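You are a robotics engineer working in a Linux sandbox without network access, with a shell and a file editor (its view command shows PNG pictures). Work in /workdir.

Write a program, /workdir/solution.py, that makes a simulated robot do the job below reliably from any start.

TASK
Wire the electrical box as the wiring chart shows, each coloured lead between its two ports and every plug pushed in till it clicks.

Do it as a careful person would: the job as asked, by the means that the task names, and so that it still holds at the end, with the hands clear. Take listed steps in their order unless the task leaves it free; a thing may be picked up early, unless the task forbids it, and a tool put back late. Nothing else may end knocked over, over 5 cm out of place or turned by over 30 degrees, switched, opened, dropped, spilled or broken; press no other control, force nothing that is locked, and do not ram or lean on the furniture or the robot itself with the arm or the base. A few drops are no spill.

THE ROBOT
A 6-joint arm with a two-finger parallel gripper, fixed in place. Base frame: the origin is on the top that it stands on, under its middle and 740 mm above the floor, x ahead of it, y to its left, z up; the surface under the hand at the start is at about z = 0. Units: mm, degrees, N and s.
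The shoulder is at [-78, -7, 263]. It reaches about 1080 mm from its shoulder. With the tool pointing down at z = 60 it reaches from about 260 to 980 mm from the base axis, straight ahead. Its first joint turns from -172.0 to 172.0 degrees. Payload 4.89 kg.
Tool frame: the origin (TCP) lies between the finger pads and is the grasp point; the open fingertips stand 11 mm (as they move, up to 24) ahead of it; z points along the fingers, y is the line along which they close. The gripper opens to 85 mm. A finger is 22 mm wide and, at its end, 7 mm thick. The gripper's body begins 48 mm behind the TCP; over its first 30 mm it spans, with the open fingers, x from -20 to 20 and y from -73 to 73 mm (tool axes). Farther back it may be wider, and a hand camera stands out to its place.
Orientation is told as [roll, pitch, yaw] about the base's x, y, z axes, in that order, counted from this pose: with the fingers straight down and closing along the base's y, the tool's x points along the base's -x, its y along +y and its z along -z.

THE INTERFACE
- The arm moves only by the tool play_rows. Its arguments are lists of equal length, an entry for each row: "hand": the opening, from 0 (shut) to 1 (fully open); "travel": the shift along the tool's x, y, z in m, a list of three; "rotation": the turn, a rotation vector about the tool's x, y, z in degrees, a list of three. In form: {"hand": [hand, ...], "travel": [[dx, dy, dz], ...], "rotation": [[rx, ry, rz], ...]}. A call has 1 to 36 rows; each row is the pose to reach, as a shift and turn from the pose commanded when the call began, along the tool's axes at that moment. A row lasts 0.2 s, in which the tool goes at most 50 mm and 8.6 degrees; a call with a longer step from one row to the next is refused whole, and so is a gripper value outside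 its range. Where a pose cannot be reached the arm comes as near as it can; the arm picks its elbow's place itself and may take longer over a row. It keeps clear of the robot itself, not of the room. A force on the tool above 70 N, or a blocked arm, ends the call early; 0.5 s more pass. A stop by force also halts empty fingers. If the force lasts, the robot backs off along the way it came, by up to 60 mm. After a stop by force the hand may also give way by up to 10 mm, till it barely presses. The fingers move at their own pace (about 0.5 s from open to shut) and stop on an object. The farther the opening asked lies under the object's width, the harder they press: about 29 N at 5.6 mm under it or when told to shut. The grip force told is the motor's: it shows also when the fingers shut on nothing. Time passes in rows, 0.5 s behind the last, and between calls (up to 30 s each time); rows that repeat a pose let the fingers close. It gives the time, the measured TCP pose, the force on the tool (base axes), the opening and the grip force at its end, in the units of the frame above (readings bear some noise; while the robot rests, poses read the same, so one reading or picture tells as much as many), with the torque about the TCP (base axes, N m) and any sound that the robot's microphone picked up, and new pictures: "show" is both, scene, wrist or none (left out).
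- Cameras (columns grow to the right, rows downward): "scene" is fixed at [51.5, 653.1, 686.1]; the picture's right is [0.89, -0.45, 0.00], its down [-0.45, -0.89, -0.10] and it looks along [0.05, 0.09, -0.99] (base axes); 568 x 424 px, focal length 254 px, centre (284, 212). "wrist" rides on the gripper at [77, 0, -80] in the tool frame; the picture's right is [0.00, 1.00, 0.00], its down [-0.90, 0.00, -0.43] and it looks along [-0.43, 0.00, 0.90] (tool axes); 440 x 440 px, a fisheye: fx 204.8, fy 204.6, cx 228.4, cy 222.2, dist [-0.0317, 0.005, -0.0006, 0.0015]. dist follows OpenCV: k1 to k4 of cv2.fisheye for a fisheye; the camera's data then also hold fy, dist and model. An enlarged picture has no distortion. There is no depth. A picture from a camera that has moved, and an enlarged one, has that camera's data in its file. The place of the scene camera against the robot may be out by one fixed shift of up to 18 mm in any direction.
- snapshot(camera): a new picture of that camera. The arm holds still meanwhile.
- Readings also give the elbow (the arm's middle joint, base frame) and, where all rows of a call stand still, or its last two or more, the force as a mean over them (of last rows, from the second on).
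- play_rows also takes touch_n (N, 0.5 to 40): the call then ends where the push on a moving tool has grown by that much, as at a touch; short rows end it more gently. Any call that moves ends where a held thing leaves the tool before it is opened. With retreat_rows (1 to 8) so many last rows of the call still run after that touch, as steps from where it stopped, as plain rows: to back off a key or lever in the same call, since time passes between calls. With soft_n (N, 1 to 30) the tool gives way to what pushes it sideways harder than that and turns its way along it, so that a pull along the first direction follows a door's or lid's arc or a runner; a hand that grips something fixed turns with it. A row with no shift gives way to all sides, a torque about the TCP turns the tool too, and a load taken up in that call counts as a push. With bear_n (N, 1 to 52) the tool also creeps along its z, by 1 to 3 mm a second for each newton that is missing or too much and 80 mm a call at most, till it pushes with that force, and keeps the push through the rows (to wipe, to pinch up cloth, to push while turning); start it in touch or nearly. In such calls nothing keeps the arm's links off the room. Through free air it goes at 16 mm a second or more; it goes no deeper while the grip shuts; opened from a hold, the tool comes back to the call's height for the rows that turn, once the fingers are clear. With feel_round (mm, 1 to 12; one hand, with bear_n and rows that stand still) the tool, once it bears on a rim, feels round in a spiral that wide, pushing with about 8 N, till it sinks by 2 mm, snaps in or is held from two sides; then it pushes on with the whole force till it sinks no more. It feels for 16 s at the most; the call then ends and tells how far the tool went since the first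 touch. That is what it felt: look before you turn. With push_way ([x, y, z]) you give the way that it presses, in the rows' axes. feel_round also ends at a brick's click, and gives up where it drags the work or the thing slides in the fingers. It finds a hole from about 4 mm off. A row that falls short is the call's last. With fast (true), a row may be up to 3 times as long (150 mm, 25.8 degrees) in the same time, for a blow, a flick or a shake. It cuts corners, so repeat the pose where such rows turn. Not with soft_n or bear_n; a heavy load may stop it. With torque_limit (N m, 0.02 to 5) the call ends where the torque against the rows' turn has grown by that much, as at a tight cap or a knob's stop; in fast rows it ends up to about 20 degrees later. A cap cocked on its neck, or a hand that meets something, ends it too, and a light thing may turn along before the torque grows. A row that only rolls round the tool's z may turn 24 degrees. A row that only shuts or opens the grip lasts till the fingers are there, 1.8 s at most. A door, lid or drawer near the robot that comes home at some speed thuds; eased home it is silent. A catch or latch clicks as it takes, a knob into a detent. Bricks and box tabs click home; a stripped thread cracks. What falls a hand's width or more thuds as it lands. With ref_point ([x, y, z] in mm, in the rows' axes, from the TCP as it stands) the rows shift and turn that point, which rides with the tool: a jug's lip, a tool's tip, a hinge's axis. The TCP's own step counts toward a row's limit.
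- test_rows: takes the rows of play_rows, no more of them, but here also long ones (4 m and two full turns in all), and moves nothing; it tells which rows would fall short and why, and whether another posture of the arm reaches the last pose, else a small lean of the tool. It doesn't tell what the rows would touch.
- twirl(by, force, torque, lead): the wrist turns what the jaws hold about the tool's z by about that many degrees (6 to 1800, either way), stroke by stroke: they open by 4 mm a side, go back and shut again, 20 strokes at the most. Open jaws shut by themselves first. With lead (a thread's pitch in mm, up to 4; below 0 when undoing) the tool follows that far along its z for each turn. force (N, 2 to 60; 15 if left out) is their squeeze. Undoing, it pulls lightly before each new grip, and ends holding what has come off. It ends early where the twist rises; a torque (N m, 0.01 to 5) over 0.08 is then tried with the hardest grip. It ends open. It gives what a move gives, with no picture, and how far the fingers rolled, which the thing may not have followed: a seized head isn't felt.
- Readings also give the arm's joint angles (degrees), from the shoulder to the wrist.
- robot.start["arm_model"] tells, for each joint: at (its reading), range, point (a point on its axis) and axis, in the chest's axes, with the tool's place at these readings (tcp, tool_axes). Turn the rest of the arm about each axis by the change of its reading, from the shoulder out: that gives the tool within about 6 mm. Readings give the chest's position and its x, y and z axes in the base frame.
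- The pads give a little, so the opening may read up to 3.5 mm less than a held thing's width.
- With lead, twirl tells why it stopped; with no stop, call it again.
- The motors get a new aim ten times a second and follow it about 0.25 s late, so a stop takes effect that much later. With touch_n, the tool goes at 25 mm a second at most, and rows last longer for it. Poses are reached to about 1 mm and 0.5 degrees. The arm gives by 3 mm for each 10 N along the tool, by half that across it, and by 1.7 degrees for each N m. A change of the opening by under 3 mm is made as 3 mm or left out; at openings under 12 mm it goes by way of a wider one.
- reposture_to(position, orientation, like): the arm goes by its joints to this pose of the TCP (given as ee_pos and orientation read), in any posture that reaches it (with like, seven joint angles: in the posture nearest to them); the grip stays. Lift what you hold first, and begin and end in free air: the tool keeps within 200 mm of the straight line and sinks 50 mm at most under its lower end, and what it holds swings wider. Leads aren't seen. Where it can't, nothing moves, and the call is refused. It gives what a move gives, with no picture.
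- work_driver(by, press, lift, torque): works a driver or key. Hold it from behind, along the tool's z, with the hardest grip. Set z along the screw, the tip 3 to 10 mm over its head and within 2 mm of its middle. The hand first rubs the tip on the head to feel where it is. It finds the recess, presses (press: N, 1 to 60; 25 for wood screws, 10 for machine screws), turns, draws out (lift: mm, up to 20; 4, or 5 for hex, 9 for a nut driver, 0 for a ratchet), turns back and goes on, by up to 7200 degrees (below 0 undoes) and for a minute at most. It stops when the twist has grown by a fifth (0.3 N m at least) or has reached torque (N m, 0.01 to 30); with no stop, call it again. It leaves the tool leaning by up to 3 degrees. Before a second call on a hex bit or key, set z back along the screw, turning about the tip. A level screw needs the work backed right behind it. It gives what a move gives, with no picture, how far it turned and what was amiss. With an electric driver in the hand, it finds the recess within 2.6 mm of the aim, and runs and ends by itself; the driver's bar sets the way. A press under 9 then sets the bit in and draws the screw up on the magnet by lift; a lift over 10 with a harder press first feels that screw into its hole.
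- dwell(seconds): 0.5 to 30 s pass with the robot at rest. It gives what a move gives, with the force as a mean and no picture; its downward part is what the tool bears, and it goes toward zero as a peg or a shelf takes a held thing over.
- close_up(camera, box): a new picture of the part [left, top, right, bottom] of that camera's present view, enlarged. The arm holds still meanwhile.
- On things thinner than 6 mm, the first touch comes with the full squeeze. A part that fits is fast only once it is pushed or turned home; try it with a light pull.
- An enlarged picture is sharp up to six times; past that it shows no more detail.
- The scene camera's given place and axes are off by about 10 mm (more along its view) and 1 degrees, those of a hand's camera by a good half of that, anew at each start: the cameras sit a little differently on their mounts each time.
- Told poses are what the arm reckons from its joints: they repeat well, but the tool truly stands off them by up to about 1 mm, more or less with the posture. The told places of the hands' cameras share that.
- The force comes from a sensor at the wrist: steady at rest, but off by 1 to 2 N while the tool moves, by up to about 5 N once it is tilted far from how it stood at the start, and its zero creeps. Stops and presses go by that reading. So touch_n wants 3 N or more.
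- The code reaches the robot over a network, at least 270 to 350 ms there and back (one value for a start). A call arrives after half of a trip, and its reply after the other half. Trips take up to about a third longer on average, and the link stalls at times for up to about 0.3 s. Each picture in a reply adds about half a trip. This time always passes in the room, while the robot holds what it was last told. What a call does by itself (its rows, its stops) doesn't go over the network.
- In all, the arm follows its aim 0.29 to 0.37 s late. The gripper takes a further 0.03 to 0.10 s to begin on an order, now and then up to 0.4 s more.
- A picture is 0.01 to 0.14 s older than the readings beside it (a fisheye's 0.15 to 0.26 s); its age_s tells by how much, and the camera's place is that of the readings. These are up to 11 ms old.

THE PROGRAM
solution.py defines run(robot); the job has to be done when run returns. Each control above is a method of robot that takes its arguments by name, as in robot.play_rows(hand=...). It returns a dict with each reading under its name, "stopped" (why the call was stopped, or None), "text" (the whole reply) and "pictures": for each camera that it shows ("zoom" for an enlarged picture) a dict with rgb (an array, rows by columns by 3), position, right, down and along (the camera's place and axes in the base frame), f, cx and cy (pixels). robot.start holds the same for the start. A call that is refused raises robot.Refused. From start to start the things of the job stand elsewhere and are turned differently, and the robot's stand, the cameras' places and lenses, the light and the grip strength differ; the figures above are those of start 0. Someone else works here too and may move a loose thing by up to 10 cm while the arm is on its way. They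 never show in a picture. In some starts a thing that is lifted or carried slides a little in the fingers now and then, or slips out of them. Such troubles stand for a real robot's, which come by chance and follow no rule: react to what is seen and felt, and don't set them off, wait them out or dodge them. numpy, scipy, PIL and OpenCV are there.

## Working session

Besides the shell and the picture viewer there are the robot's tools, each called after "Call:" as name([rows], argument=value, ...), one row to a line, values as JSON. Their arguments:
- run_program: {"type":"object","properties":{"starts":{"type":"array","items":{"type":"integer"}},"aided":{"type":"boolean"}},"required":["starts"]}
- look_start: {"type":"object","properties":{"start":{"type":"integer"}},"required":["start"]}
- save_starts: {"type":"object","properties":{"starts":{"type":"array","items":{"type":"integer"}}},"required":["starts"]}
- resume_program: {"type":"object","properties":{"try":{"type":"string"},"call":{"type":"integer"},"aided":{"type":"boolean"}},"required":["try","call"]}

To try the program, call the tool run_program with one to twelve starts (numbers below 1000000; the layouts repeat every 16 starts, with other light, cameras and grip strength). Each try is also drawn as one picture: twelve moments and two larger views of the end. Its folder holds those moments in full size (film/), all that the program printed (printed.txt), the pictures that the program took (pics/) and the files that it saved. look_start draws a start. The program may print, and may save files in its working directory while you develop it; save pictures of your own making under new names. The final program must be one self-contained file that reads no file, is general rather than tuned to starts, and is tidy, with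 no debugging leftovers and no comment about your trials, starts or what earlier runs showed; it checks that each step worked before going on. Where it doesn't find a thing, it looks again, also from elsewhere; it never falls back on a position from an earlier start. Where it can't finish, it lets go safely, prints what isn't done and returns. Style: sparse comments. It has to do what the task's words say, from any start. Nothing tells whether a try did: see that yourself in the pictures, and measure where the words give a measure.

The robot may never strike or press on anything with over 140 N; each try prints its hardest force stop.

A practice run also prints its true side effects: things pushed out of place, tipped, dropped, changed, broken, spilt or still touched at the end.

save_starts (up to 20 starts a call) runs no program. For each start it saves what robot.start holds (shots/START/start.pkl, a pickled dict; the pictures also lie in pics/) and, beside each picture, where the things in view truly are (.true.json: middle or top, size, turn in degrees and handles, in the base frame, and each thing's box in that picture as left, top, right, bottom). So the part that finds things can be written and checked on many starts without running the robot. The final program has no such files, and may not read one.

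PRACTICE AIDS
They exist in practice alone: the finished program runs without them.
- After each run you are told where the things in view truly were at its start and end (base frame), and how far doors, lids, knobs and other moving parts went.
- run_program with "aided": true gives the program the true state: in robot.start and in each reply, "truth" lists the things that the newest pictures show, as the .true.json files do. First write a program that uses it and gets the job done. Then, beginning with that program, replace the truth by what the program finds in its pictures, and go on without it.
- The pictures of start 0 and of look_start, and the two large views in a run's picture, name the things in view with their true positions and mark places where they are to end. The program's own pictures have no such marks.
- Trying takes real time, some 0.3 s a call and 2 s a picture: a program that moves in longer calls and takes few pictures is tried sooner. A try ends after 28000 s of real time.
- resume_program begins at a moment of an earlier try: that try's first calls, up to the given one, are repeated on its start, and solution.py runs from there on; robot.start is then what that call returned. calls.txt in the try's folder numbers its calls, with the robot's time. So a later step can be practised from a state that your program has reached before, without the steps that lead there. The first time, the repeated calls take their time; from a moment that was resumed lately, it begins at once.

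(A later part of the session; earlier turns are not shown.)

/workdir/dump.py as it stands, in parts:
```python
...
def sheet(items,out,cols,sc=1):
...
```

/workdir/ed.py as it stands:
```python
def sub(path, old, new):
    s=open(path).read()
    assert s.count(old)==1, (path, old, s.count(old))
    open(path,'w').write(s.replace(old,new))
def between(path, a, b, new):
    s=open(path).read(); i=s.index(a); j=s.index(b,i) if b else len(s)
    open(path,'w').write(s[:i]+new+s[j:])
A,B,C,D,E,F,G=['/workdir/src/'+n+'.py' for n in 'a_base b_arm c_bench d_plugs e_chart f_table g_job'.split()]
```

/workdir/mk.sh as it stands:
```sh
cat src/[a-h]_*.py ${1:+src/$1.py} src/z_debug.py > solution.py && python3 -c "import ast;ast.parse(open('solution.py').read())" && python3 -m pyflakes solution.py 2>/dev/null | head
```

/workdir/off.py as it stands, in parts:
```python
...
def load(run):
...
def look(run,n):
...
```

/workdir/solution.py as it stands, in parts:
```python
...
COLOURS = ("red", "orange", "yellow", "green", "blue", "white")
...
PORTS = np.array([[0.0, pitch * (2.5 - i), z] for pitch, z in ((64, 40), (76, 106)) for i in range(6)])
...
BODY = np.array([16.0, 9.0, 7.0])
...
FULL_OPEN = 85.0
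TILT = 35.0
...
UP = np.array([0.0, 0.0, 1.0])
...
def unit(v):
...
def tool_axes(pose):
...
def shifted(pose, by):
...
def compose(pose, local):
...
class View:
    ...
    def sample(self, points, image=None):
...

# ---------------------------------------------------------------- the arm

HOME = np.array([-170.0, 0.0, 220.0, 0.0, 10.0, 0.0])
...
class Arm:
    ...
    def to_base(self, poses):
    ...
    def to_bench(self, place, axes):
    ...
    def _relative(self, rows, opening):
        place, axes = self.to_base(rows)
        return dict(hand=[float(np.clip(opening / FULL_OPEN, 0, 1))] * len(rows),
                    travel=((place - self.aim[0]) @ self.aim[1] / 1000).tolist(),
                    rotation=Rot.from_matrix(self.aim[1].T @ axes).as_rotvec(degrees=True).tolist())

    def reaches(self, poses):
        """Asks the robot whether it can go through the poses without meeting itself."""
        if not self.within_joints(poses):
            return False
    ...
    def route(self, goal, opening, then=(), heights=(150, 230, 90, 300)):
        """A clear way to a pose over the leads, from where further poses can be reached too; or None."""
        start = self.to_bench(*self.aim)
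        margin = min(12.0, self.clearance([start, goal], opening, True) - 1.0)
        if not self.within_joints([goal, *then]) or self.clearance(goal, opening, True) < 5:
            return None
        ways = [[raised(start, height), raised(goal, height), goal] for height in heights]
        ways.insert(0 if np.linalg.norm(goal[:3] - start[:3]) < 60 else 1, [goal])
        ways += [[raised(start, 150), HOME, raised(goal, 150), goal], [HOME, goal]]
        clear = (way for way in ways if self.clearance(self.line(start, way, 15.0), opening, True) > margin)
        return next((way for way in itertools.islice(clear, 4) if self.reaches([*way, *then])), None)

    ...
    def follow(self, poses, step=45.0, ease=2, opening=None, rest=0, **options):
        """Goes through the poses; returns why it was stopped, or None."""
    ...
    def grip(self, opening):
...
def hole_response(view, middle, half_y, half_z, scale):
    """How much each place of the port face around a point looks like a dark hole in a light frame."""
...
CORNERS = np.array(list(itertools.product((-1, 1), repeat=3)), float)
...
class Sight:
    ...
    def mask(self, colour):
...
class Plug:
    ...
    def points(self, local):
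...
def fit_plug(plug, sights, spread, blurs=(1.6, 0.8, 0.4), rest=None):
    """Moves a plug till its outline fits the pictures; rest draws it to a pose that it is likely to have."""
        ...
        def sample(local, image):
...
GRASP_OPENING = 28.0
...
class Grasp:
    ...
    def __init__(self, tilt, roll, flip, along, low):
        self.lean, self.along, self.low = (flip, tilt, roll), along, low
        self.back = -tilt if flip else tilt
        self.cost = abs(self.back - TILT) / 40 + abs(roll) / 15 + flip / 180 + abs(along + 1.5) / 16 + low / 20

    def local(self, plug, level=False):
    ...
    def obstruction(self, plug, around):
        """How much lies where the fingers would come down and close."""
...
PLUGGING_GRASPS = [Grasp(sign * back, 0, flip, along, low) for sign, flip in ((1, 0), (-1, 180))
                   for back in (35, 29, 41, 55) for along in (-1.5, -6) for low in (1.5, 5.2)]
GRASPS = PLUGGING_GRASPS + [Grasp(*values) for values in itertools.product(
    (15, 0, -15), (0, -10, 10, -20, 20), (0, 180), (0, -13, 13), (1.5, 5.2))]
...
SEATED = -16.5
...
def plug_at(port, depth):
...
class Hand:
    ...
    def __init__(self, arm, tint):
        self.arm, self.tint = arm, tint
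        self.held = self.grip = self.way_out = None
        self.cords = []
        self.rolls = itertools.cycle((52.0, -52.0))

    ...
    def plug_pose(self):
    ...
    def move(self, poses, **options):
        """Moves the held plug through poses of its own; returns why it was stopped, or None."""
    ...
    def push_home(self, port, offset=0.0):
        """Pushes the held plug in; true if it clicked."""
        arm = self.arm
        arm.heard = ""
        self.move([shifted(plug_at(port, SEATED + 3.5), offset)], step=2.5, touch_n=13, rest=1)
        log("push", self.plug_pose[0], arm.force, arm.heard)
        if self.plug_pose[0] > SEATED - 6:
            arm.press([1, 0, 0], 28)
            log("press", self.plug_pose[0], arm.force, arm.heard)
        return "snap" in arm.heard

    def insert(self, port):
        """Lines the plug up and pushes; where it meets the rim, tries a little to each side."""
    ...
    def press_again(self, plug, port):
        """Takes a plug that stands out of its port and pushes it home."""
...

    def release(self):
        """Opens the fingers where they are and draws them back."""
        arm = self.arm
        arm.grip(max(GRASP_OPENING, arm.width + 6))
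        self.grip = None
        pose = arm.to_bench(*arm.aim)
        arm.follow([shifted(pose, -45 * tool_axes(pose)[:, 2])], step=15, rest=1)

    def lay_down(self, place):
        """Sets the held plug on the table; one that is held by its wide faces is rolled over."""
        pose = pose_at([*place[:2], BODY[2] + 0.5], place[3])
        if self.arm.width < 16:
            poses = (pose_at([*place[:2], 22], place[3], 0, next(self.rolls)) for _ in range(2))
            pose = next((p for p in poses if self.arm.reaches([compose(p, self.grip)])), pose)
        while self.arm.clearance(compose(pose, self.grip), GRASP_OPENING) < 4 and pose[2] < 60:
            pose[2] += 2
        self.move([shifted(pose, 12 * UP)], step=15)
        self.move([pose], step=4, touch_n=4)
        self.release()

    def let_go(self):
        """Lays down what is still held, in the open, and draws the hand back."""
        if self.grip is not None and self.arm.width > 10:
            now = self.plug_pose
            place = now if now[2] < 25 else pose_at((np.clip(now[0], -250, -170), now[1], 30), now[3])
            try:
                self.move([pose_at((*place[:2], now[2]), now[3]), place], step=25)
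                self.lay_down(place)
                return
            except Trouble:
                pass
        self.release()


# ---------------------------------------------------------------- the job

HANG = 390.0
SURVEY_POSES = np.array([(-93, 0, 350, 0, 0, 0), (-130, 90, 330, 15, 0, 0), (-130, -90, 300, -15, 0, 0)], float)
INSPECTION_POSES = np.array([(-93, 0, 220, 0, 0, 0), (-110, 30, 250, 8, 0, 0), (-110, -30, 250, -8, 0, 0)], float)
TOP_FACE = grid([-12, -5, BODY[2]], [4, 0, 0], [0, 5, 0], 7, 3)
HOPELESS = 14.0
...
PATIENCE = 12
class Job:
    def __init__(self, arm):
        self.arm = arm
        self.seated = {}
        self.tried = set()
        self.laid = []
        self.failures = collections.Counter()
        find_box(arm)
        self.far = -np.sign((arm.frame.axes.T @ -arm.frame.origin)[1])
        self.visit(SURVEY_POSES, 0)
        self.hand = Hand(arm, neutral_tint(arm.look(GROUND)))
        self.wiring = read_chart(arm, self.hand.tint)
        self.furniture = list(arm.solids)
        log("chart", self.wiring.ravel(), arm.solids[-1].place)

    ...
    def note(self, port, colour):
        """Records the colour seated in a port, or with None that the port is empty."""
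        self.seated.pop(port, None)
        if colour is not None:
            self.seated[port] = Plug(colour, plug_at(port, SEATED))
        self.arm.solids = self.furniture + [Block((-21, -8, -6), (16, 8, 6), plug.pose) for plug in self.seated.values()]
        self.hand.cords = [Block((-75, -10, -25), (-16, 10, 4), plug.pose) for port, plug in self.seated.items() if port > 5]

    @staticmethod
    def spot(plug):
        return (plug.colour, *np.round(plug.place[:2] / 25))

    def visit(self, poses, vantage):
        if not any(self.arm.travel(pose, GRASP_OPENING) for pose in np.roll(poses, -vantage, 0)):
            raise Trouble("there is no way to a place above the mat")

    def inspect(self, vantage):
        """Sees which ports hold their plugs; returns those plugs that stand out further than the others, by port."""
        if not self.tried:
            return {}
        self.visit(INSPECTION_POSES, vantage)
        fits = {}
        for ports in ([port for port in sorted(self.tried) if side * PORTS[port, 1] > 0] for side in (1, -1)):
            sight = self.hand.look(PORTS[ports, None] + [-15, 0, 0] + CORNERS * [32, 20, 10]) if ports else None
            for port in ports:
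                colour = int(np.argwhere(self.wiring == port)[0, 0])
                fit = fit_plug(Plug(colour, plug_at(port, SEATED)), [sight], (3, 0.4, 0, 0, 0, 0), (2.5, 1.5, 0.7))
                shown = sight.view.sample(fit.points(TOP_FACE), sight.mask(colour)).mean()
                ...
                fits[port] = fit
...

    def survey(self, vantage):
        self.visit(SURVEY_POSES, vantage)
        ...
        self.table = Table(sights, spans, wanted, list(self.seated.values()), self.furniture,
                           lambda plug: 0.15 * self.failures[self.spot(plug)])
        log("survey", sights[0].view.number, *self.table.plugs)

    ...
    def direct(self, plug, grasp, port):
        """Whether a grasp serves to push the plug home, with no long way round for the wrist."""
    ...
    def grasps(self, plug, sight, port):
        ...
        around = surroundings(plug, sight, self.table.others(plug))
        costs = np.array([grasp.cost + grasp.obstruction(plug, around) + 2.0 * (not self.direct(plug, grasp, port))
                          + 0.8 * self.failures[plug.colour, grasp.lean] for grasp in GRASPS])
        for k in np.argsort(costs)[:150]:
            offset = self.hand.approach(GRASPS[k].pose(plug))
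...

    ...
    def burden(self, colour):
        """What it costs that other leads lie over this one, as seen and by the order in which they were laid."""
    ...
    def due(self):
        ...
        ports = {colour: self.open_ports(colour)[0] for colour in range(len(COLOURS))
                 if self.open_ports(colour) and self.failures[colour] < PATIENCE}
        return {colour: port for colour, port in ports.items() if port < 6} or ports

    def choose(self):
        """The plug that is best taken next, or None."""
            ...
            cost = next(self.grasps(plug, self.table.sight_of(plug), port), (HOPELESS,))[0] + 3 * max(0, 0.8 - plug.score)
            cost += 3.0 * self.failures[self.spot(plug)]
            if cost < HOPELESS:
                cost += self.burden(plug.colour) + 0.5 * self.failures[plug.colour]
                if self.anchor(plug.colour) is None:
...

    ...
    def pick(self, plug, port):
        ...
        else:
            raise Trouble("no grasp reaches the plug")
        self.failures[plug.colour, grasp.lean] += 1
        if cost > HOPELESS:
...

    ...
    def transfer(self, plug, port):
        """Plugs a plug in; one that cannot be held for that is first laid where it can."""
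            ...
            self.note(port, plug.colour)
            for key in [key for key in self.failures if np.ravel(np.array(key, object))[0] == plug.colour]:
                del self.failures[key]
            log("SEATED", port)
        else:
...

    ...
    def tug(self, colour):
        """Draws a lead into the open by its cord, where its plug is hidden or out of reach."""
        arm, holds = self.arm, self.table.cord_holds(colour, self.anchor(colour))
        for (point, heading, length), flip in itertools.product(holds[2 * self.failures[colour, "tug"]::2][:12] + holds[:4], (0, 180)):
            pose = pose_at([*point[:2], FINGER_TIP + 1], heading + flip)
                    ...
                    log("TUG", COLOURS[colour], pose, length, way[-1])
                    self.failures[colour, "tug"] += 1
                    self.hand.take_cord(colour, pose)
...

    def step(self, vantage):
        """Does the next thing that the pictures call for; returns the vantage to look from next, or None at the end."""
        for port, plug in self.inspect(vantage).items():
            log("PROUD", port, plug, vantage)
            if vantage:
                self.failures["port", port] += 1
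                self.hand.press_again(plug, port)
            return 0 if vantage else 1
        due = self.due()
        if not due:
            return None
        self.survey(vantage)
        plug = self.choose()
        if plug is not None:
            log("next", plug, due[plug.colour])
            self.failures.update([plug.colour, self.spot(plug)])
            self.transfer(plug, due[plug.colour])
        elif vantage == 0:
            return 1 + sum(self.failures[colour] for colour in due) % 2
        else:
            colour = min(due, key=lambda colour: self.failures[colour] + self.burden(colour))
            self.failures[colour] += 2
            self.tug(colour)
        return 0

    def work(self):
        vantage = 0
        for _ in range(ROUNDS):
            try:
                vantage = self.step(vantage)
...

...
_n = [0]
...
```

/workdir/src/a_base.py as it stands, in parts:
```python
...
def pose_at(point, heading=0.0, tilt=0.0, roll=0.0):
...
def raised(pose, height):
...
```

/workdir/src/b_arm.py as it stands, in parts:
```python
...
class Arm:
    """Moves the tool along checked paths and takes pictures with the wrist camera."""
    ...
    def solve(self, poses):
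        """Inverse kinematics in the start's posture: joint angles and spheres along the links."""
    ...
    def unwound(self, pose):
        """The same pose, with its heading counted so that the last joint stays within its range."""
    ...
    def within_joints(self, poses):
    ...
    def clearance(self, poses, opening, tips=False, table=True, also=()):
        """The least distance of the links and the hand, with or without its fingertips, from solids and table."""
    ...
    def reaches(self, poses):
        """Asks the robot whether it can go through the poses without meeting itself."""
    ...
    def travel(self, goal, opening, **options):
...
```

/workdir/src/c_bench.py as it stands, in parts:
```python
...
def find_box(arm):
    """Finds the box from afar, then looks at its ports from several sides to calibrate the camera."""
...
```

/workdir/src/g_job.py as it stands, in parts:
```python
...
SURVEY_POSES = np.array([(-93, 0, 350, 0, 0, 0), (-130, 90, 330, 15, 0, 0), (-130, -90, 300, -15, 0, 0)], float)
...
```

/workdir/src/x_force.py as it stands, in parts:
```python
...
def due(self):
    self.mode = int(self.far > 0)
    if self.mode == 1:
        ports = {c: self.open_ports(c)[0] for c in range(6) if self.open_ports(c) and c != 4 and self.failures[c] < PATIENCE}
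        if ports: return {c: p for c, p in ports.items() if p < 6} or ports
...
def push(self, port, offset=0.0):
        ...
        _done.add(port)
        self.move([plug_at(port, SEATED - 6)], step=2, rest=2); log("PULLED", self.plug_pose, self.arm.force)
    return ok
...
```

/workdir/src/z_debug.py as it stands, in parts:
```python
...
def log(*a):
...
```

```bash
cd /workdir && for r in 16 22 19 25; do echo "== $r"; grep -E "TROUBLE|STOP|TUG|GONE|PROUD|PULLED|STAGED|SEATED|cord" runs/025_start$r/log.txt | sed -E 's/SEATED /S/; s/TROUBLE //; s/\.[0-9]+//g' | cut -c1-75 | tr '\n' ';'; echo; grep inspect runs/025_start$r/log.txt | tail -2; done
```

```text
== 16
96s S2;155s S4;208s PULLED [-14 96 39 -0 0 0] [-7 0 1];213s S1;272s S5;316s the plug has slid too far in the fingers;330s GONE 4 0 49;385s S4;445s S0;490s PULLED [-13 -37 105 -0 0 -0] [-2 2 1];495s S9;498s GONE 9 0 73;530s STAGED;568s STAGED;618s S11;665s S6;714s S10;751s STOP out of reach [-205 159 60 -68 41 0] [-202 151 51 -68 40 0] [-0 0 ;751s STAGED;788s STOP out of reach [-152 154 97 -66 15 -52] [-159 147 90 -65 14 -51] [-;788s STAGED;832s STOP out of reach [-270 147 57 102 -35 -52] [-266 144 56 101 -34 -51] ;832s STAGED;852s the plug lies otherwise than it seemed;893s STAGED;930s STAGED;967s STOP out of reach [-238 158 60 -64 41 0] [-235 150 50 -64 40 0] [-1 0 ;967s STAGED;1008s STOP out of reach [-182 154 59 -65 15 -52] [-185 151 57 -66 15 -52] [;1008s STAGED;1121s the plug did not go in;1182s S8;1186s GONE 8 0 188;1186s GONE 9 0 189;1210s other leads lie on the plug;1218s GONE 8 0 199;1218s GONE 9 0 200;1253s stopped in row 5: the force on the tool changed by as much as was ask;1261s GONE 8 0 211;1261s GONE 9 0 212;1261s PROUD 11 <orange [-17 -186 106 0 0 0] 0> 0;1264s PROUD 11 <orange [-17 -186 106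 0 0 0] 0> 1;1284s GONE 8 0 215;1284s GONE 9 0 216;1334s the plug has slid too far in the fingers;1347s GONE 8 0 228;1347s GONE 9 0 229;1410s S3;1414s GONE 8 0 241;1414s GONE 9 0 242;1467s S7;1470s GONE 8 0 254;1470s GONE 9 0 255;
1470s inspect 0:1.5 1:1.7 2:1.2 3:1.6 4:1.3 5:1.7 6:1.7 7:1.5 10:1.3 11:1.3
1478s inspect 0:1.9 1:1.3 2:1.4 3:1.9 4:1.5 5:1.8 6:1.8 7:1.3 8:1.6 9:0.7 10:1.3 11:1.3
== 22
95s PULLED [-14 95 39 -0 1 -0] [-5 -0 -1];99s S1;161s S0;222s S3;261s STAGED;298s STAGED;362s S5;422s S4;479s S2;534s S10;594s S11;640s S6;677s STAGED;728s S7;772s STOP stopped in row 6: the arm was blocked (forearm on something  [-20;772s STAGED;772s there is no way to a place above the mat;780s STOP stopped in row 4: the arm was blocked (forearm on something  [-19;780s there is no way to a place above the mat;788s STOP stopped in row 3: the arm was blocked (forearm on something  [-19;788s there is no way to a place above the mat;796s STOP stopped in row 3: the arm was blocked (forearm on something  [-19;796s there is no way to a place above the mat;805s STOP stopped in row 5: the arm was blocked (forearm on something  [-20;805s there is no way to a place above the mat;814s there is no way to a place above the mat;822s there is no way to a place above the mat;830s there is no way to a place above the mat;839s there is no way to a place above the mat;848s there is no way to a place above the mat;856s there is no way to a place above the mat;865s there is no way to a place above the mat;873s there is no way to a place above the mat;881s there is no way to a place above the mat;890s there is no way to a place above the mat;898s there is no way to a place above the mat;906s there is no way to a place above the mat;920s STOP stopped in row 21: the arm was blocked; the commanded pose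 i [128;925s GONE 7 0 116;925s PROUD 6 <red [-19 195 106 0 0 0] 0> 0;929s PROUD 6 <red [-20 196 106 0 0 0] 0> 1;989s STAGED;1034s STAGED;1088s PULLED [-14 -38 105 0 0 -0] [-3 -1 -0];1093s S9;1096s GONE 9 0 143;1149s S8;1152s GONE 8 0 150;1177s there is no way to carry the plug;1186s there is no way to a place above the mat;1195s there is no way to a place above the mat;1204s there is no way to a place above the mat;1212s there is no way to a place above the mat;1221s there is no way to a place above the mat;1229s there is no way to a place above the mat;1238s there is no way to a place above the mat;1247s there is no way to a place above the mat;1255s there is no way to a place above the mat;1264s there is no way to a place above the mat;1272s there is no way to a place above the mat;1280s there is no way to a place above the mat;1289s there is no way to a place above the mat;1297s there is no way to a place above the mat;1305s there is no way to a place above the mat;1314s there is no way to a place above the mat;1322s STOP out of reach [-686 228 470 -190 -54 -0] [-676 226 462 -190 -54 -;1322s there is no way to a place above the mat;1326s STOP out of reach [-712 232 488 -190 -54 -0] [-676 227 463 -190 -54 -;1326s there is no way to a place above the mat;1330s STOP out of reach [-712 234 489 -190 -54 -0] [-676 228 462 -190 -54 -;1330s there is no way to a place above the mat;1334s STOP out of reach [-712 234 488 -190 -54 -0] [-677 228 463 -190 -54 0;1334s there is no way to a place above the mat;1338s STOP out of reach [-713 235 490 -190 -54 0] [-678 229 464 -190 -54 0];1338s there is no way to a place above the mat;1342s STOP out of reach [-714 236 490 -190 -54 0] [-678 230 465 -190 -54 0];1342s there is no way to a place above the mat;1346s STOP out of reach [-714 237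 491 -190 -54 0] [-678 231 465 -190 -54 0];
1096s inspect 0:2.3 1:2.7 2:1.7 3:1.8 4:2.1 5:2.0 6:2.4 10:1.6 11:2.3
1152s inspect 0:2.1 1:2.9 2:1.5 3:1.6 4:1.7 5:1.9 6:2.3 10:1.5 11:2.1
== 19
94s S5;149s S4;207s PULLED [-14 95 39 0 0 0] [-8 -0 0];211s S1;238s there is no way to carry the plug;288s there is no way to carry the plug;364s S0;404s STAGED;464s S2;556s S8;559s GONE 8 0 80;600s PULLED [-13 -37 105 -0 0 -0] [-2 -1 0];604s S9;607s GONE 9 0 89;653s S10;702s S6;749s S11;796s STAGED;800s GONE 8 0 124;800s GONE 9 0 125;863s S3;866s GONE 8 0 137;866s GONE 9 0 138;908s STAGED;913s GONE 8 0 149;913s GONE 9 0 150;954s STAGED;960s GONE 8 0 161;960s GONE 9 0 162;1028s S7;1031s GONE 8 0 175;1031s GONE 9 0 176;
1031s inspect 0:2.1 1:1.6 2:1.2 3:2.0 4:2.1 5:2.1 6:1.9 7:1.7 10:1.1 11:2.3
1040s inspect 0:2.0 1:1.5 2:1.3 3:1.9 4:2.5 5:2.5 6:1.5 7:2.2 8:1.1 9:1.1 10:1.4 11:2.2
== 25
89s S4;159s S2;217s PULLED [-14 96 39 -0 0 0] [-4 -2 1];222s S1;281s S5;342s S0;391s S8;394s GONE 8 0 56;405s the plug is not where it was;422s the plug is not where it was;479s S10;526s S6;574s S11;587s the plug is not where it was;608s the plug is not where it was;627s the plug is not where it was;648s the plug is not where it was;676s TUG green [-128 7 24 86 0 0] 276 [-220 -30 27 114 0 0];681s cord 4 2;695s GONE 8 0 127;710s the plug is not where it was;758s STAGED;812s PULLED [-15 -37 105 -0 1 0] [-4 -0 3];817s S9;839s no part of the cord can be taken;848s GONE 8 0 158;848s GONE 9 0 159;862s the plug is not where it was;888s the plug is not where it was;914s the plug is not where it was;939s no part of the cord can be taken;948s GONE 8 0 186;948s GONE 9 0 187;961s no part of the cord can be taken;970s GONE 8 0 196;970s GONE 9 0 197;983s no part of the cord can be taken;992s GONE 8 0 206;992s GONE 9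 0 207;1005s no part of the cord can be taken;1014s GONE 8 0 216;1014s GONE 9 0 217;1027s no part of the cord can be taken;1036s GONE 8 0 226;1036s GONE 9 0 227;
1036s inspect 0:1.9 1:2.1 2:1.3 4:2.8 5:1.7 6:2.4 10:1.4 11:2.1
1045s inspect 0:2.1 1:1.3 2:1.3 4:1.7 5:1.9 6:2.0 8:1.7 9:1.7 10:1.2 11:1.6
```

```bash
cd /workdir && awk '{t=$1+0} t>728 && t<790' runs/025_start22/log.txt | grep -v -E "inspect|costs" | cut -c1-250; python3 - <<'EOF'
from off import *
from dump import sheet
it=[(f'{r[-2:]}:{n}',look(r,n).rgb) for r,ns in (('025_start19',(175,176,177,178)),) for n in ns]
sheet(it,'v/t.png',4,0.8)
EOF
ls runs/025_start22/film | head -20
```

```text
735s survey 111 <green [-341.7 -145.4 7.0 -178.5 0.00 0.00] 0.58>
735s next <green [-341.7 -145.4 7.0 -178.5 0.00 0.00] 0.58> 9
746s examine 114 <green [-342.0 -148.2 7.0 -175.3 0.00 0.00] 0.79>
750s grasp 115 <green [-340.8 -146.3 8.0 -175.5 0.12 91.4] 0.40> <green [-341.1 -146.3 7.2 -175.9 -0.24 91.0] 0.49> 3.7 (0 41 0) -6 5.2 [0.00 0.00 45.0]
757s width 14.0 [-0.03 -0.16 0.38 0.06 0.10 -0.38] [0.62 0.04 1.25]
757s carry [-283.6 -150.5 80.0 -175.4] [-250.0 -120.0 80.0 -175.0] [-250.0 -120.0 40.0 -175.0] [-250.0 -120.0 30.0 -175.0]
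772s STOP stopped in row 6: the arm was blocked (forearm on something  [-207.8 -72.2 93.9 -174.8 41.0 52.0] [-217.7 -71.1 95.2 -175.6 41.0 52.0] [1.70 -0.10 1.30]
772s STAGED
772s TROUBLE there is no way to a place above the mat
780s STOP stopped in row 4: the arm was blocked (forearm on something  [-190.3 -42.2 116.1 -175.6 41.0 52.0] [-218.6 -62.8 101.9 -176.2 41.1 52.3] [1.40 0.10 1.90]
780s TROUBLE there is no way to a place above the mat
788s STOP stopped in row 3: the arm was blocked (forearm on something  [-190.9 -34.1 122.7 -176.2 41.1 52.3] [-220.5 -60.6 105.4 -176.7 41.3 52.5] [1.60 0.40 1.10]
788s TROUBLE there is no way to a place above the mat
00_0s.png
01_38s.png
02_92s.png
03_138s.png
04_222s.png
05_307s.png
06_480s.png
07_661s.png
08_815s.png
09_952s.png
10_1171s.png
11_1359s.png
```

View /workdir/v/t.png

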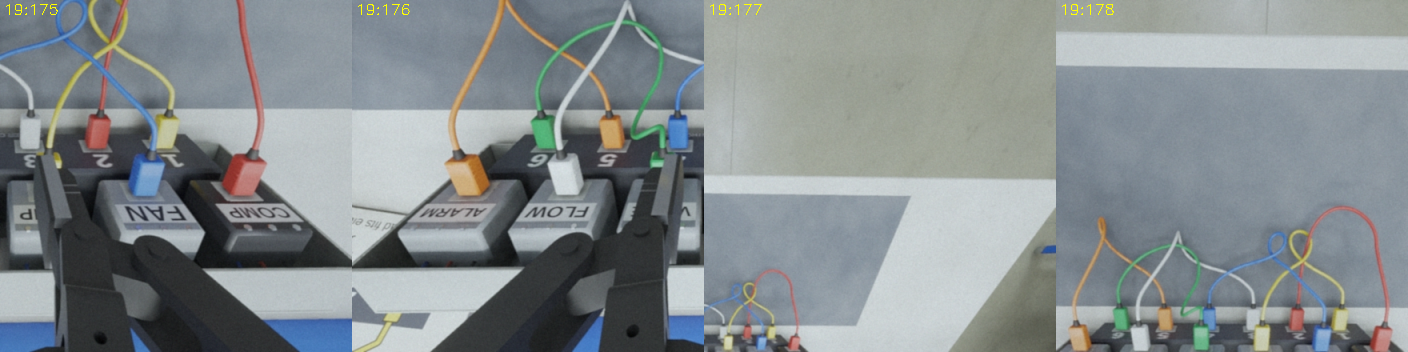

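View /workdir/runs/025_start22/film.png

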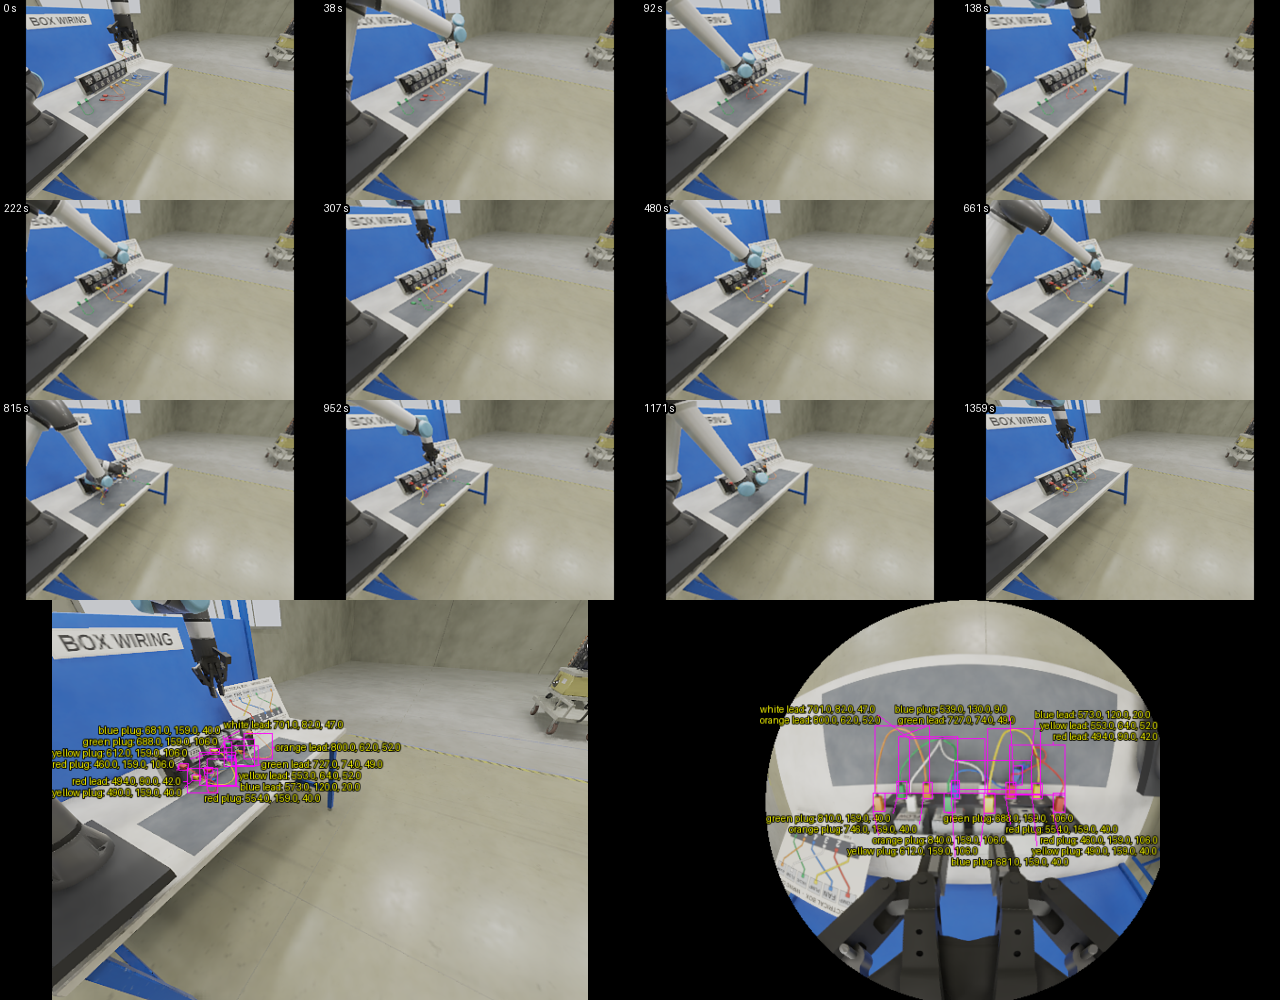

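```bash
cd /workdir && cat > st.py <<'EOF'
import re,glob,sys
for f in sorted(glob.glob('runs/0*/log.txt')):
    if f.split('/')[1]<sys.argv[1]: continue
    seq={};cur=None
    for l in open(f):
        m=re.match(r'(\d+)s grasp \d+ <(\w+) \[([^\]]*)\].*> \S+ \((\S+) (\S+) (\S+)\)',l)
        if m:
            p=[float(x) for x in m[3].split()]; cur=[m[2],f'({p[0]:.0f},{p[1]:.0f} h{p[3]:.0f} r{p[5]:.0f} g{m[4]}/{m[5]})']
        m=re.match(r'\d+s width (\S+)',l)
        if m and cur: seq.setdefault(cur[0],[]).append(cur[1]+f'w{float(m[1]):.0f}')
        if 'STOP' in l and cur and cur[0] in seq and seq[cur[0]]: seq[cur[0]][-1]+='!'
        if 'SEATED' in l and cur:
            s=seq.pop(cur[0],[])
            if any(re.search(r'w1[3-7](?!\d)',x) for x in s): print(f.split('/')[1][:3]+f.split('/')[1][-3:],cur[0],*s)
EOF
python3 st.py 016
```

```text
021t22 white (-212,122 h92 r-0 g180/15)w18 (-185,166 h80 r0 g180/15)w18 (-128,207 h101 r90 g180/15)w14 (-166,189 h100 r89 g180/15)w14 (-115,157 h57 r53 g0/0)w14 (-105,166 h59 r-0 g0/35)w18
022t19 blue (-159,169 h163 r89 g0/15)w14 (-244,-26 h-156 r1 g180/-35)w18
025t16 yellow (-208,94 h-53 r92 g0/35)w14 (-190,119 h-70 r82 g0/29)w14 (-190,121 h-68 r93 g0/41)w14! (-190,119 h-66 r91 g0/15)w14! (-232,128 h-78 r90 g180/-35)w14! (-210,114 h-64 r93 g0/35)w14 (-220,120 h-66 r93 g0/29)w14 (-219,120 h-65 r93 g0/41)w14! (-220,120 h-66 r94 g0/15)w14! (-210,102 h-125 r0 g180/-41)w18 (-150,35 h-13 r29 g0/55)w18
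025t22 green (-341,-146 h-176 r91 g0/41)w14!!!!!! (-321,-137 h-161 r90 g0/35)w14 (-294,-139 h-142 r89 g0/29)w14 (-257,-142 h-118 r-4 g0/35)w18
025t25 green (-252,85 h138 r90 g0/29)w14 (-242,-90 h-158 r-1 g180/-35)w18
```

```bash
cd /workdir && awk '{t=$1+0} t>1153 && t<1190' runs/025_start22/log.txt | grep -v -E "inspect|costs" | cut -c1-200; awk '$2>1170 && $2<1190' runs/025_start22/calls.txt | awk '{printf "%s:%s:%s ", $1,$2,substr($4,1,4)}'; python3 - <<'EOF'
import pickle
d=pickle.load(open('/workdir/runs/025_start22/look012.pkl','rb')); print(d['frame'].tolist(),d['mount'].tolist())
EOF
```

```text
1156s survey 152 <blue [-51.6 125.6 7.0 -36.7 0.00 0.00] 0.71>
1156s next <blue [-51.6 125.6 7.0 -36.7 0.00 0.00] 0.71> 7
1162s examine 155 <blue [-54.3 118.2 7.0 -9.7 0.00 0.00] 0.88>
1171s grasp 156 <blue [-55.7 119.1 7.8 -10.0 -1.42 8.8] 0.37> <blue [-55.1 119.1 9.2 -9.4 0.36 11.2] 0.43> 2.1 (180 -55 0) -1.50 5.2 [-36.5 6.1 25.6]
1177s width 18.0 [-0.15 -0.46 2.1 -0.01 0.10 0.06] [-4.2 -0.03 4.9]
1177s TROUBLE there is no way to carry the plug
1186s TROUBLE there is no way to a place above the mat
839:1170.9:play 840:1171.2:clos 841:1173.3:play 842:1175.3:play 843:1177.4:play 844:1178.6:play 845:1179.9:play 846:1182.2:play 847:1184.0:play 848:1186.2:play 849:1186.7:test 850:1187.0:test 851:1187.4:test 852:1187.9:test 853:1188.2:test 854:1188.7:test 855:1189.1:test 856:1189.4:test 857:1189.8:test [648.9483718360774, 168.91545467949302, 0.8712535386373463, 90.00197142580213] [0.15604585863306897, -4.140012558515653, 0.3953580188186026, -0.38685867269950475, -0.20826330930877268, -0.1308211232702024]
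```

```bash
cd /workdir && cat > src/x_t.py <<'EOF'
def run(robot):
    arm = Arm(robot); find_box(arm)
    orig = robot.test_rows
    class R:
        Refused = robot.Refused
        def __getattr__(self, k): return getattr(robot, k)
        def test_rows(self, **k):
            r = orig(**k); self.last = (len(k["hand"]), r["text"][:330]); return r
    arm.robot = R()
    for pose in ((-150, 130, 90, 170, -55, 0), (-150, 130, 90, 170, -35, 0), (-230, -100, 70, -175, 41, 52)):
        print(pose, arm.travel(np.array(pose, float), 28), arm.pose.round(0), np.round(arm.reading["joint angles"]), arm.solve(arm.pose)[0].round(0))
        goal = SURVEY_POSES[0]; start = arm.pose
        for way in ([raised(start, 150), raised(goal, 150), goal], [goal], [raised(start, 200), pose_at([*start[:2], 250], start[3]), goal]):
            ok = arm.reaches(way)
            print("  ", ok, "" if ok else arm.robot.last)
        print(arm.travel(goal, 28))
EOF
sh mk.sh x_t
```

```text
(no output)
```

Call:
run_program(starts=[22])

```text
start 22: the program ran to its end; ended at 44 s after 43 calls; force stops 0; side effects: none; picture: runs/026_start22/film.png
truly, at the start (base frame, mm): green lead middle [309.0, 60.0, 3.0]; green plug middle [318.0, 167.0, 7.0], turned -19.0 degrees; green plug middle [367.0, 150.0, 7.0], turned -19.0 degrees; red lead middle [494.0, -37.0, 3.0]; red plug middle [425.0, 46.0, 7.0], turned 26.0 degrees; red plug middle [472.0, 68.0, 7.0], turned 26.0 degrees; orange lead middle [582.0, 17.0, 3.0]; orange plug middle [592.0, 123.0, 7.0], turned -19.0 degrees; orange plug middle [641.0, 106.0, 7.0], turned -19.0 degrees; yellow lead middle [741.0, -22.0, 3.0]; yellow plug middle [704.0, 78.0, 7.0], turned 6.0 degrees; yellow plug middle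 [755.0, 84.0, 7.0], turned 6.0 degrees; blue lead middle [889.0, -39.0, 3.0]; blue plug middle [825.0, 47.0, 7.0], turned 23.0 degrees; blue plug middle [873.0, 67.0, 7.0], turned 23.0 degrees; white lead middle [888.0, 58.0, 4.0]
truly, at the end (base frame, mm): green lead middle [309.0, 60.0, 3.0]; green plug middle [318.0, 167.0, 7.0], turned -19.0 degrees; green plug middle [367.0, 150.0, 7.0], turned -19.0 degrees; red lead middle [494.0, -37.0, 3.0]; red plug middle [425.0, 46.0, 7.0], turned 26.0 degrees; red plug middle [472.0, 68.0, 7.0], turned 26.0 degrees; orange lead middle [582.0, 17.0, 3.0]; orange plug middle [592.0, 123.0, 7.0], turned -19.0 degrees; orange plug middle [641.0, 106.0, 7.0], turned -19.0 degrees; yellow lead middle [741.0, -22.0, 3.0]; yellow plug middle [704.0, 78.0, 7.0], turned 6.0 degrees; yellow plug middle [755.0, 84.0, 7.0], turned 6.0 degrees; blue lead middle [889.0, -39.0, 3.0]; blue plug middle [825.0, 47.0, 7.0], turned 23.0 degrees; blue plug middle [873.0, 67.0, 7.0], turned 23.0 degrees; white lead middle [888.0, 58.0, 4.0]
(-150, 130, 90, 170, -55, 0) False [-90.   0. 109.   0.  35.  -0.] [ -19.   31.    0.  108.  126.   57. -113.] [[ -19.   31.  107. -113.]]
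   True 
   True 
   True 
True
(-150, 130, 90, 170, -35, 0) False [-93.   1. 350.  -0.  -0.  -0.] [ -6.  13.   0.  90. 103.  90. -96.] [[ -6.  13.  90. -96.]]
   True 
   True 
   True 
True
(-230, -100, 70, -175, 41, 52) False [-93.   1. 350.  -0.  -0.  -0.] [ -6.  13.   0.  90. 103.  90. -96.] [[ -6.  13.  90. -96.]]
   True 
   True 
   True 
True
```

```bash
cd /workdir && cat > src/x_t.py <<'EOF'
def run(robot):
    arm = Arm(robot); find_box(arm)
    orig = robot.test_rows
    class R:
        Refused = robot.Refused
        last = None
        def __getattr__(self, k): return getattr(robot, k)
        def test_rows(self, **k):
            r = orig(**k); self.last = (len(k["hand"]), r["text"][:260]); return r
    arm.robot = R()
    arm.travel(SURVEY_POSES[0], 28)
    for pose in ((-150, 130, 90, 170, -35, 0),):
        pose = np.array(pose, float)
        print(arm.within_joints(pose), arm.clearance(pose, 28, True), arm.unwound(pose), arm.solve(pose)[0])
        print(arm.reaches([pose]), arm.robot.last)
    for y in (130, -130):
      for tilt in (55, 35, 15, 0, -15, -35, -55):
        row = ""
        for h in range(-250, 71, 20):
            pose = np.array([-150, y, 90, h, tilt, 0.])
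            mid = [pose_at([-150, y, 200], (h * k) / 3) for k in (1, 2, 3)]
            row += "#" if not arm.within_joints(pose) else "." if arm.reaches([*mid, pose]) else "x"
        print(y, f"{tilt:4d}", row)
EOF
sh mk.sh x_t
```

```text
(no output)
```

Call:
run_program(starts=[22])

```text
start 22: the program ran to its end; ended at 120 s after 245 calls; force stops 0; side effects: none; picture: runs/027_start22/film.png
truly, at the start (base frame, mm): green lead middle [309.0, 60.0, 3.0]; green plug middle [318.0, 167.0, 7.0], turned -19.0 degrees; green plug middle [367.0, 150.0, 7.0], turned -19.0 degrees; red lead middle [494.0, -37.0, 3.0]; red plug middle [425.0, 46.0, 7.0], turned 26.0 degrees; red plug middle [472.0, 68.0, 7.0], turned 26.0 degrees; orange lead middle [582.0, 17.0, 3.0]; orange plug middle [592.0, 123.0, 7.0], turned -19.0 degrees; orange plug middle [641.0, 106.0, 7.0], turned -19.0 degrees; yellow lead middle [741.0, -22.0, 3.0]; yellow plug middle [704.0, 78.0, 7.0], turned 6.0 degrees; yellow plug middle [755.0, 84.0, 7.0], turned 6.0 degrees; blue lead middle [889.0, -39.0, 3.0]; blue plug middle [825.0, 47.0, 7.0], turned 23.0 degrees; blue plug middle [873.0, 67.0, 7.0], turned 23.0 degrees; white lead middle [888.0, 58.0, 4.0]
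truly, at the end (base frame, mm): green lead middle [309.0, 60.0, 3.0]; green plug middle [318.0, 167.0, 7.0], turned -19.0 degrees; green plug middle [367.0, 150.0, 7.0], turned -19.0 degrees; red lead middle [494.0, -37.0, 3.0]; red plug middle [425.0, 46.0, 7.0], turned 26.0 degrees; red plug middle [472.0, 68.0, 7.0], turned 26.0 degrees; orange lead middle [582.0, 17.0, 3.0]; orange plug middle [592.0, 123.0, 7.0], turned -19.0 degrees; orange plug middle [641.0, 106.0, 7.0], turned -19.0 degrees; yellow lead middle [741.0, -22.0, 3.0]; yellow plug middle [704.0, 78.0, 7.0], turned 6.0 degrees; yellow plug middle [755.0, 84.0, 7.0], turned 6.0 degrees; blue lead middle [889.0, -39.0, 3.0]; blue plug middle [825.0, 47.0, 7.0], turned 23.0 degrees; blue plug middle [873.0, 67.0, 7.0], turned 23.0 degrees; white lead middle [888.0, 58.0, 4.0]
True 65.81380458469187 [-150.  130.   90. -190.  -35.    0.] [[-32.45324476  20.56606568 131.38461592  63.2349311 ]]
False (3, 'would fall short: row 3 (row 3: joint 6 at its end (1 is at the shoulder); short by 34.0 mm and 100.0 degrees; another posture of the arm reaches the last pose)')
130   55 xxxx............#
130   35 xxxx............#
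130   15 xxxx............#
130    0 xxxx............#
130  -15 xxxx............#
130  -35 xxxx............#
130  -55 xxxx............#
-130   55 #xxx............#
-130   35 xxxx.............
-130   15 xxxx.............
-130    0 xxxx.............
-130  -15 xxxx.............
-130  -35 xxxx.............
-130  -55 xxxx...###.......
```

```bash
cd /workdir && python3 - <<'EOF'
from ed import *
sub(B,'''        place, axes = self.to_base(rows)
        return dict(hand=[float(np.clip(opening / FULL_OPEN, 0, 1))] * len(rows),
                    travel=((place - self.aim[0]) @ self.aim[1] / 1000).tolist(),
                    rotation=Rot.from_matrix(self.aim[1].T @ axes).as_rotvec(degrees=True).tolist())
''','''        place, axes = self.to_base(rows)
        turns = Rot.from_matrix(self.aim[1].T @ axes).as_rotvec(degrees=True)
        for last, this in zip(turns, turns[1:]):
            if np.linalg.norm(this - last) > 200:
                this -= 360 * unit(this)
        return dict(hand=[float(np.clip(opening / FULL_OPEN, 0, 1))] * len(rows),
                    travel=((place - self.aim[0]) @ self.aim[1] / 1000).tolist(), rotation=turns.tolist())
''')
sub(B,'''        ways += [[raised(start, 150), HOME, raised(goal, 150), goal], [HOME, goal]]
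''','''        upright = pose_at(raised(start, 230)[:3], start[3])
        ways += [[raised(start, 150), HOME, raised(goal, 150), goal], [upright, HOME, raised(goal, 150), goal], [HOME, goal]]
''')
sub(B,'itertools.islice(clear, 4)','itertools.islice(clear, 4 if then else 8)')
sub(F,'''        self.back = -tilt if flip else tilt
        self.cost = abs(self.back - TILT) / 40 + abs(roll) / 15 + flip / 180 + abs(along + 1.5) / 16 + low / 20
''','''
    def cost(self, direct):
        """Leaning back suits plugging in; for a plug that has to be laid down again, upright is best."""
        flip, tilt, roll = self.lean
        leaning = abs(abs(tilt) - TILT) / 40 + flip / 180 if direct else 2.0 + abs(tilt) / 40 + flip / 400
        return leaning + abs(roll) / 15 + abs(self.along + 1.5) / 16 + self.low / 20
''')
sub(F,'for back in (35, 29, 41, 55) for','for back in (35, 29, 41, 52) for')
s=open(G).read()
s=s.replace('''        self.failures = collections.Counter()
''','''        self.attempts = [collections.Counter() for _ in COLOURS]
        self.presses = collections.Counter()
        self.gauged = 0
''')
open(G,'w').write(s)
between(G,'    @staticmethod\n    def spot','    def visit','''    def tries_at(self, plug):
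        """How often this plug has been gone for, in vain, at about this place."""
        places = [key for key in self.attempts[plug.colour].elements() if isinstance(key, complex)]
        return sum(abs(place - complex(*plug.place[:2])) < 15 for place in places)

''')
sub(G,'lambda plug: 0.15 * self.failures[self.spot(plug)])','lambda plug: 0.15 * self.tries_at(plug))')
between(G,'        costs = np.array([grasp.cost','        for k in np.argsort','''        costs = np.array([grasp.cost(self.direct(plug, grasp, port)) + grasp.obstruction(plug, around)
                          + 0.5 * self.attempts[plug.colour][grasp.lean] + HOPELESS * (plug.on_side and abs(grasp.lean[1]) > 20)
                          for grasp in GRASPS])
''')
sub(G,'self.failures[colour] < PATIENCE','self.attempts[colour]["all"] < PATIENCE')
sub(G,'3.0 * self.failures[self.spot(plug)]','3.0 * self.tries_at(plug)')
sub(G,'0.5 * self.failures[plug.colour]','0.4 * self.attempts[plug.colour]["all"]')
sub(G,'self.failures[plug.colour, grasp.lean] += 1','self.attempts[plug.colour][grasp.lean] += 1')
sub(G,'''            for key in [key for key in self.failures if np.ravel(np.array(key, object))[0] == plug.colour]:
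                del self.failures[key]
''','''            self.attempts[plug.colour].clear()
''')
sub(G,'2 * self.failures[colour, "tug"]','2 * self.attempts[colour]["tug"]')
sub(G,'self.failures[colour, "tug"] += 1','self.attempts[colour]["tug"] += 1')
between(G,'    def inspect','    def survey','''    def port_sights(self, ports):
        """Enlarged pictures of these ports, one for each half of the box, as (port, sight)."""
        for half in ([port for port in sorted(ports) if side * PORTS[port, 1] > 0] for side in (1, -1)):
            if half:
                yield from itertools.product(half, [self.hand.look(PORTS[half, None] + [-15, 0, 0] + CORNERS * [32, 20, 10])])

    def inspect(self, vantage):
        """Sees which of the ports worked on still hold their plugs."""
        self.visit(INSPECTION_POSES, vantage)
        for port, sight in self.port_sights(self.tried):
            plug = Plug(int(np.argwhere(self.wiring == port)[0, 0]), plug_at(port, SEATED))
            shown = sight.view.sample(plug.points(TOP_FACE), sight.mask(plug.colour)).mean()
            hole = hole_response(sight.view, PORTS[port], 2, 2, 4)[0].max()
            there = shown > 0.3 and hole < 0.75
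            if not there and port in self.seated or there and (shown < 0.6 or hole > 0.55): log("GONE" if not there else "doubt", port, shown, hole, sight.view.number)
            self.note(port, plug.colour if there else None)

    def gauge(self):
        """Looks down on the plugs; returns those that stand out of their ports, by port."""
        proud = dict(self.seated)
        for vantage in (0, 1):
            self.visit(GAUGE_POSES, vantage)
            fits = {port: fit_plug(self.seated[port], [sight], (2.5, 0.5, 0, 1, 0, 0), (2.0, 1.0, 0.5))
                    for port, sight in self.port_sights(self.seated)}
            log("gauge", self.arm.look.__self__ and _n[0], *[f"{port}:{fit.place[0] - SEATED:.1f}/{fit.score:.2f}" for port, fit in sorted(fits.items())])
            usual = np.median([fit.place[0] for fit in fits.values()])
            proud = {port: fits[port] for port in proud if fits[port].place[0] < usual - 1.0 and self.presses[port] < 2}
            if not proud:
                break
        return proud

''')
between(G,'    def step','    def work','''    def step(self, vantage):
        """Does the next thing that the pictures call for; returns the vantage to look from next, or None at the end."""
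        if self.tried:
            self.inspect(vantage)
        due = self.due()
        if self.seated and (not due or min(due.values()) > 5 and max(self.seated) < 6 and not self.gauged):
            for port, plug in self.gauge().items():
                log("PROUD", port, plug)
                self.presses[port] += 1
                self.hand.press_again(plug, port)
                return 0
            self.gauged = True
        if not due:
            return None
        self.survey(vantage)
        plug = self.choose()
        if plug is not None:
            log("next", plug, due[plug.colour])
            self.attempts[plug.colour].update(["all", complex(*plug.place[:2])])
            self.transfer(plug, due[plug.colour])
        elif vantage == 0:
            return 1 + sum(self.attempts[colour]["tug"] for colour in due) % 2
        else:
            colour = min(due, key=lambda colour: self.attempts[colour]["all"] + self.burden(colour))
            self.attempts[colour]["all"] += 2
            self.tug(colour)
        return 0

''')
sub(G,'self.gauged = 0','self.gauged = False')
between(G,'INSPECTION_POSES =','TOP_FACE =','''INSPECTION_POSES = np.array([(-70, 0, 250, 0, 20, 0), (-80, 40, 260, 10, 20, 0), (-80, -40, 260, -10, 20, 0)], float)
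GAUGE_POSES = np.array([(50, 0, 330, 0, 0, 0), (45, 25, 270, 0, 0, 0), (20, 0, 300, 0, 0, 0)], float)
''')
sub(G,'''            log("press", self.plug_pose[0], arm.force, arm.heard)
''','''            log("press", self.plug_pose[0], arm.force, arm.heard)
            arm.follow([shifted(arm.pose, [-4.5, 0, 0])], rest=1)
            log("eased", self.plug_pose[0], arm.force)
''')
between(G,'    def release','# ------------','''    def release(self):
        """Opens the fingers where they are and draws them back, along their length or upwards."""
        arm = self.arm
        arm.grip(max(GRASP_OPENING, arm.width + 6))
        self.grip = None
        pose = arm.to_bench(*arm.aim)
        back, up = shifted(pose, -45 * tool_axes(pose)[:, 2]), shifted(pose, 45 * UP)
        arm.follow([back if pose[0] > -70 or arm.clearance(back, GRASP_OPENING) > 10 else up], step=15, rest=1)

    def lay_down(self, place):
        """Sets the held plug on the table; one that is held by its wide faces is rolled over."""
        arm = self.arm
        poses = [pose_at([*place[:2], 22], place[3], 0, roll) for roll in (self.roll, -self.roll) if arm.width < 16]
        poses = [pose for pose in poses if arm.clearance([compose(shifted(pose, up * UP), self.grip) for up in (6, 30)], GRASP_OPENING) > 4
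                 and arm.reaches([compose(pose, self.grip)])]
        pose = poses[0] if poses else pose_at([*place[:2], BODY[2] + 0.5], place[3])
        self.roll *= -1 if poses else 1
        while arm.clearance(compose(pose, self.grip), GRASP_OPENING) < 3 and pose[2] < 60:
            pose[2] += 2
        self.move([shifted(pose, 12 * UP)], step=15)
        self.move([pose], step=4, touch_n=4)
        self.release()

    def let_go(self):
        """Lays down what is still held, in the open, and draws the hand back."""
        if self.grip is not None and self.arm.width > 10:
            now = self.plug_pose
            place = now if now[2] < 25 else pose_at((np.clip(now[0], -250, -190), now[1], 30), now[3])
            try:
                self.move([pose_at((*place[:2], now[2]), now[3]), place], step=25)
                self.lay_down(place)
                return
            except Trouble:
                pass
        if self.arm.pose[2] < 140 or self.arm.opening < GRASP_OPENING:
            self.release()


''')
sub(G,'self.rolls = itertools.cycle((52.0, -52.0))','self.roll = 52.0')
sub(F,'complex','complex') if 0 else None
s=open('src/x_force.py').read().replace('self.failures[c] <','self.attempts[c]["all"] <').replace("self.mode = int(self.far > 0)","self.mode = 0").replace('-325','-345')
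s=s.replace('self.move([plug_at(port, SEATED - 6)], step=2, rest=2)','self.arm.follow([shifted(self.arm.pose, [-3.5 - port / 6, 0, 0])], step=2, rest=2)').replace('(1, 9)','(1, 4, 9, 10)')
open('src/x_force.py','w').write(s)
EOF
sh mk.sh x_force; grep -n "failures" solution.py
```

```text
(no output)
```

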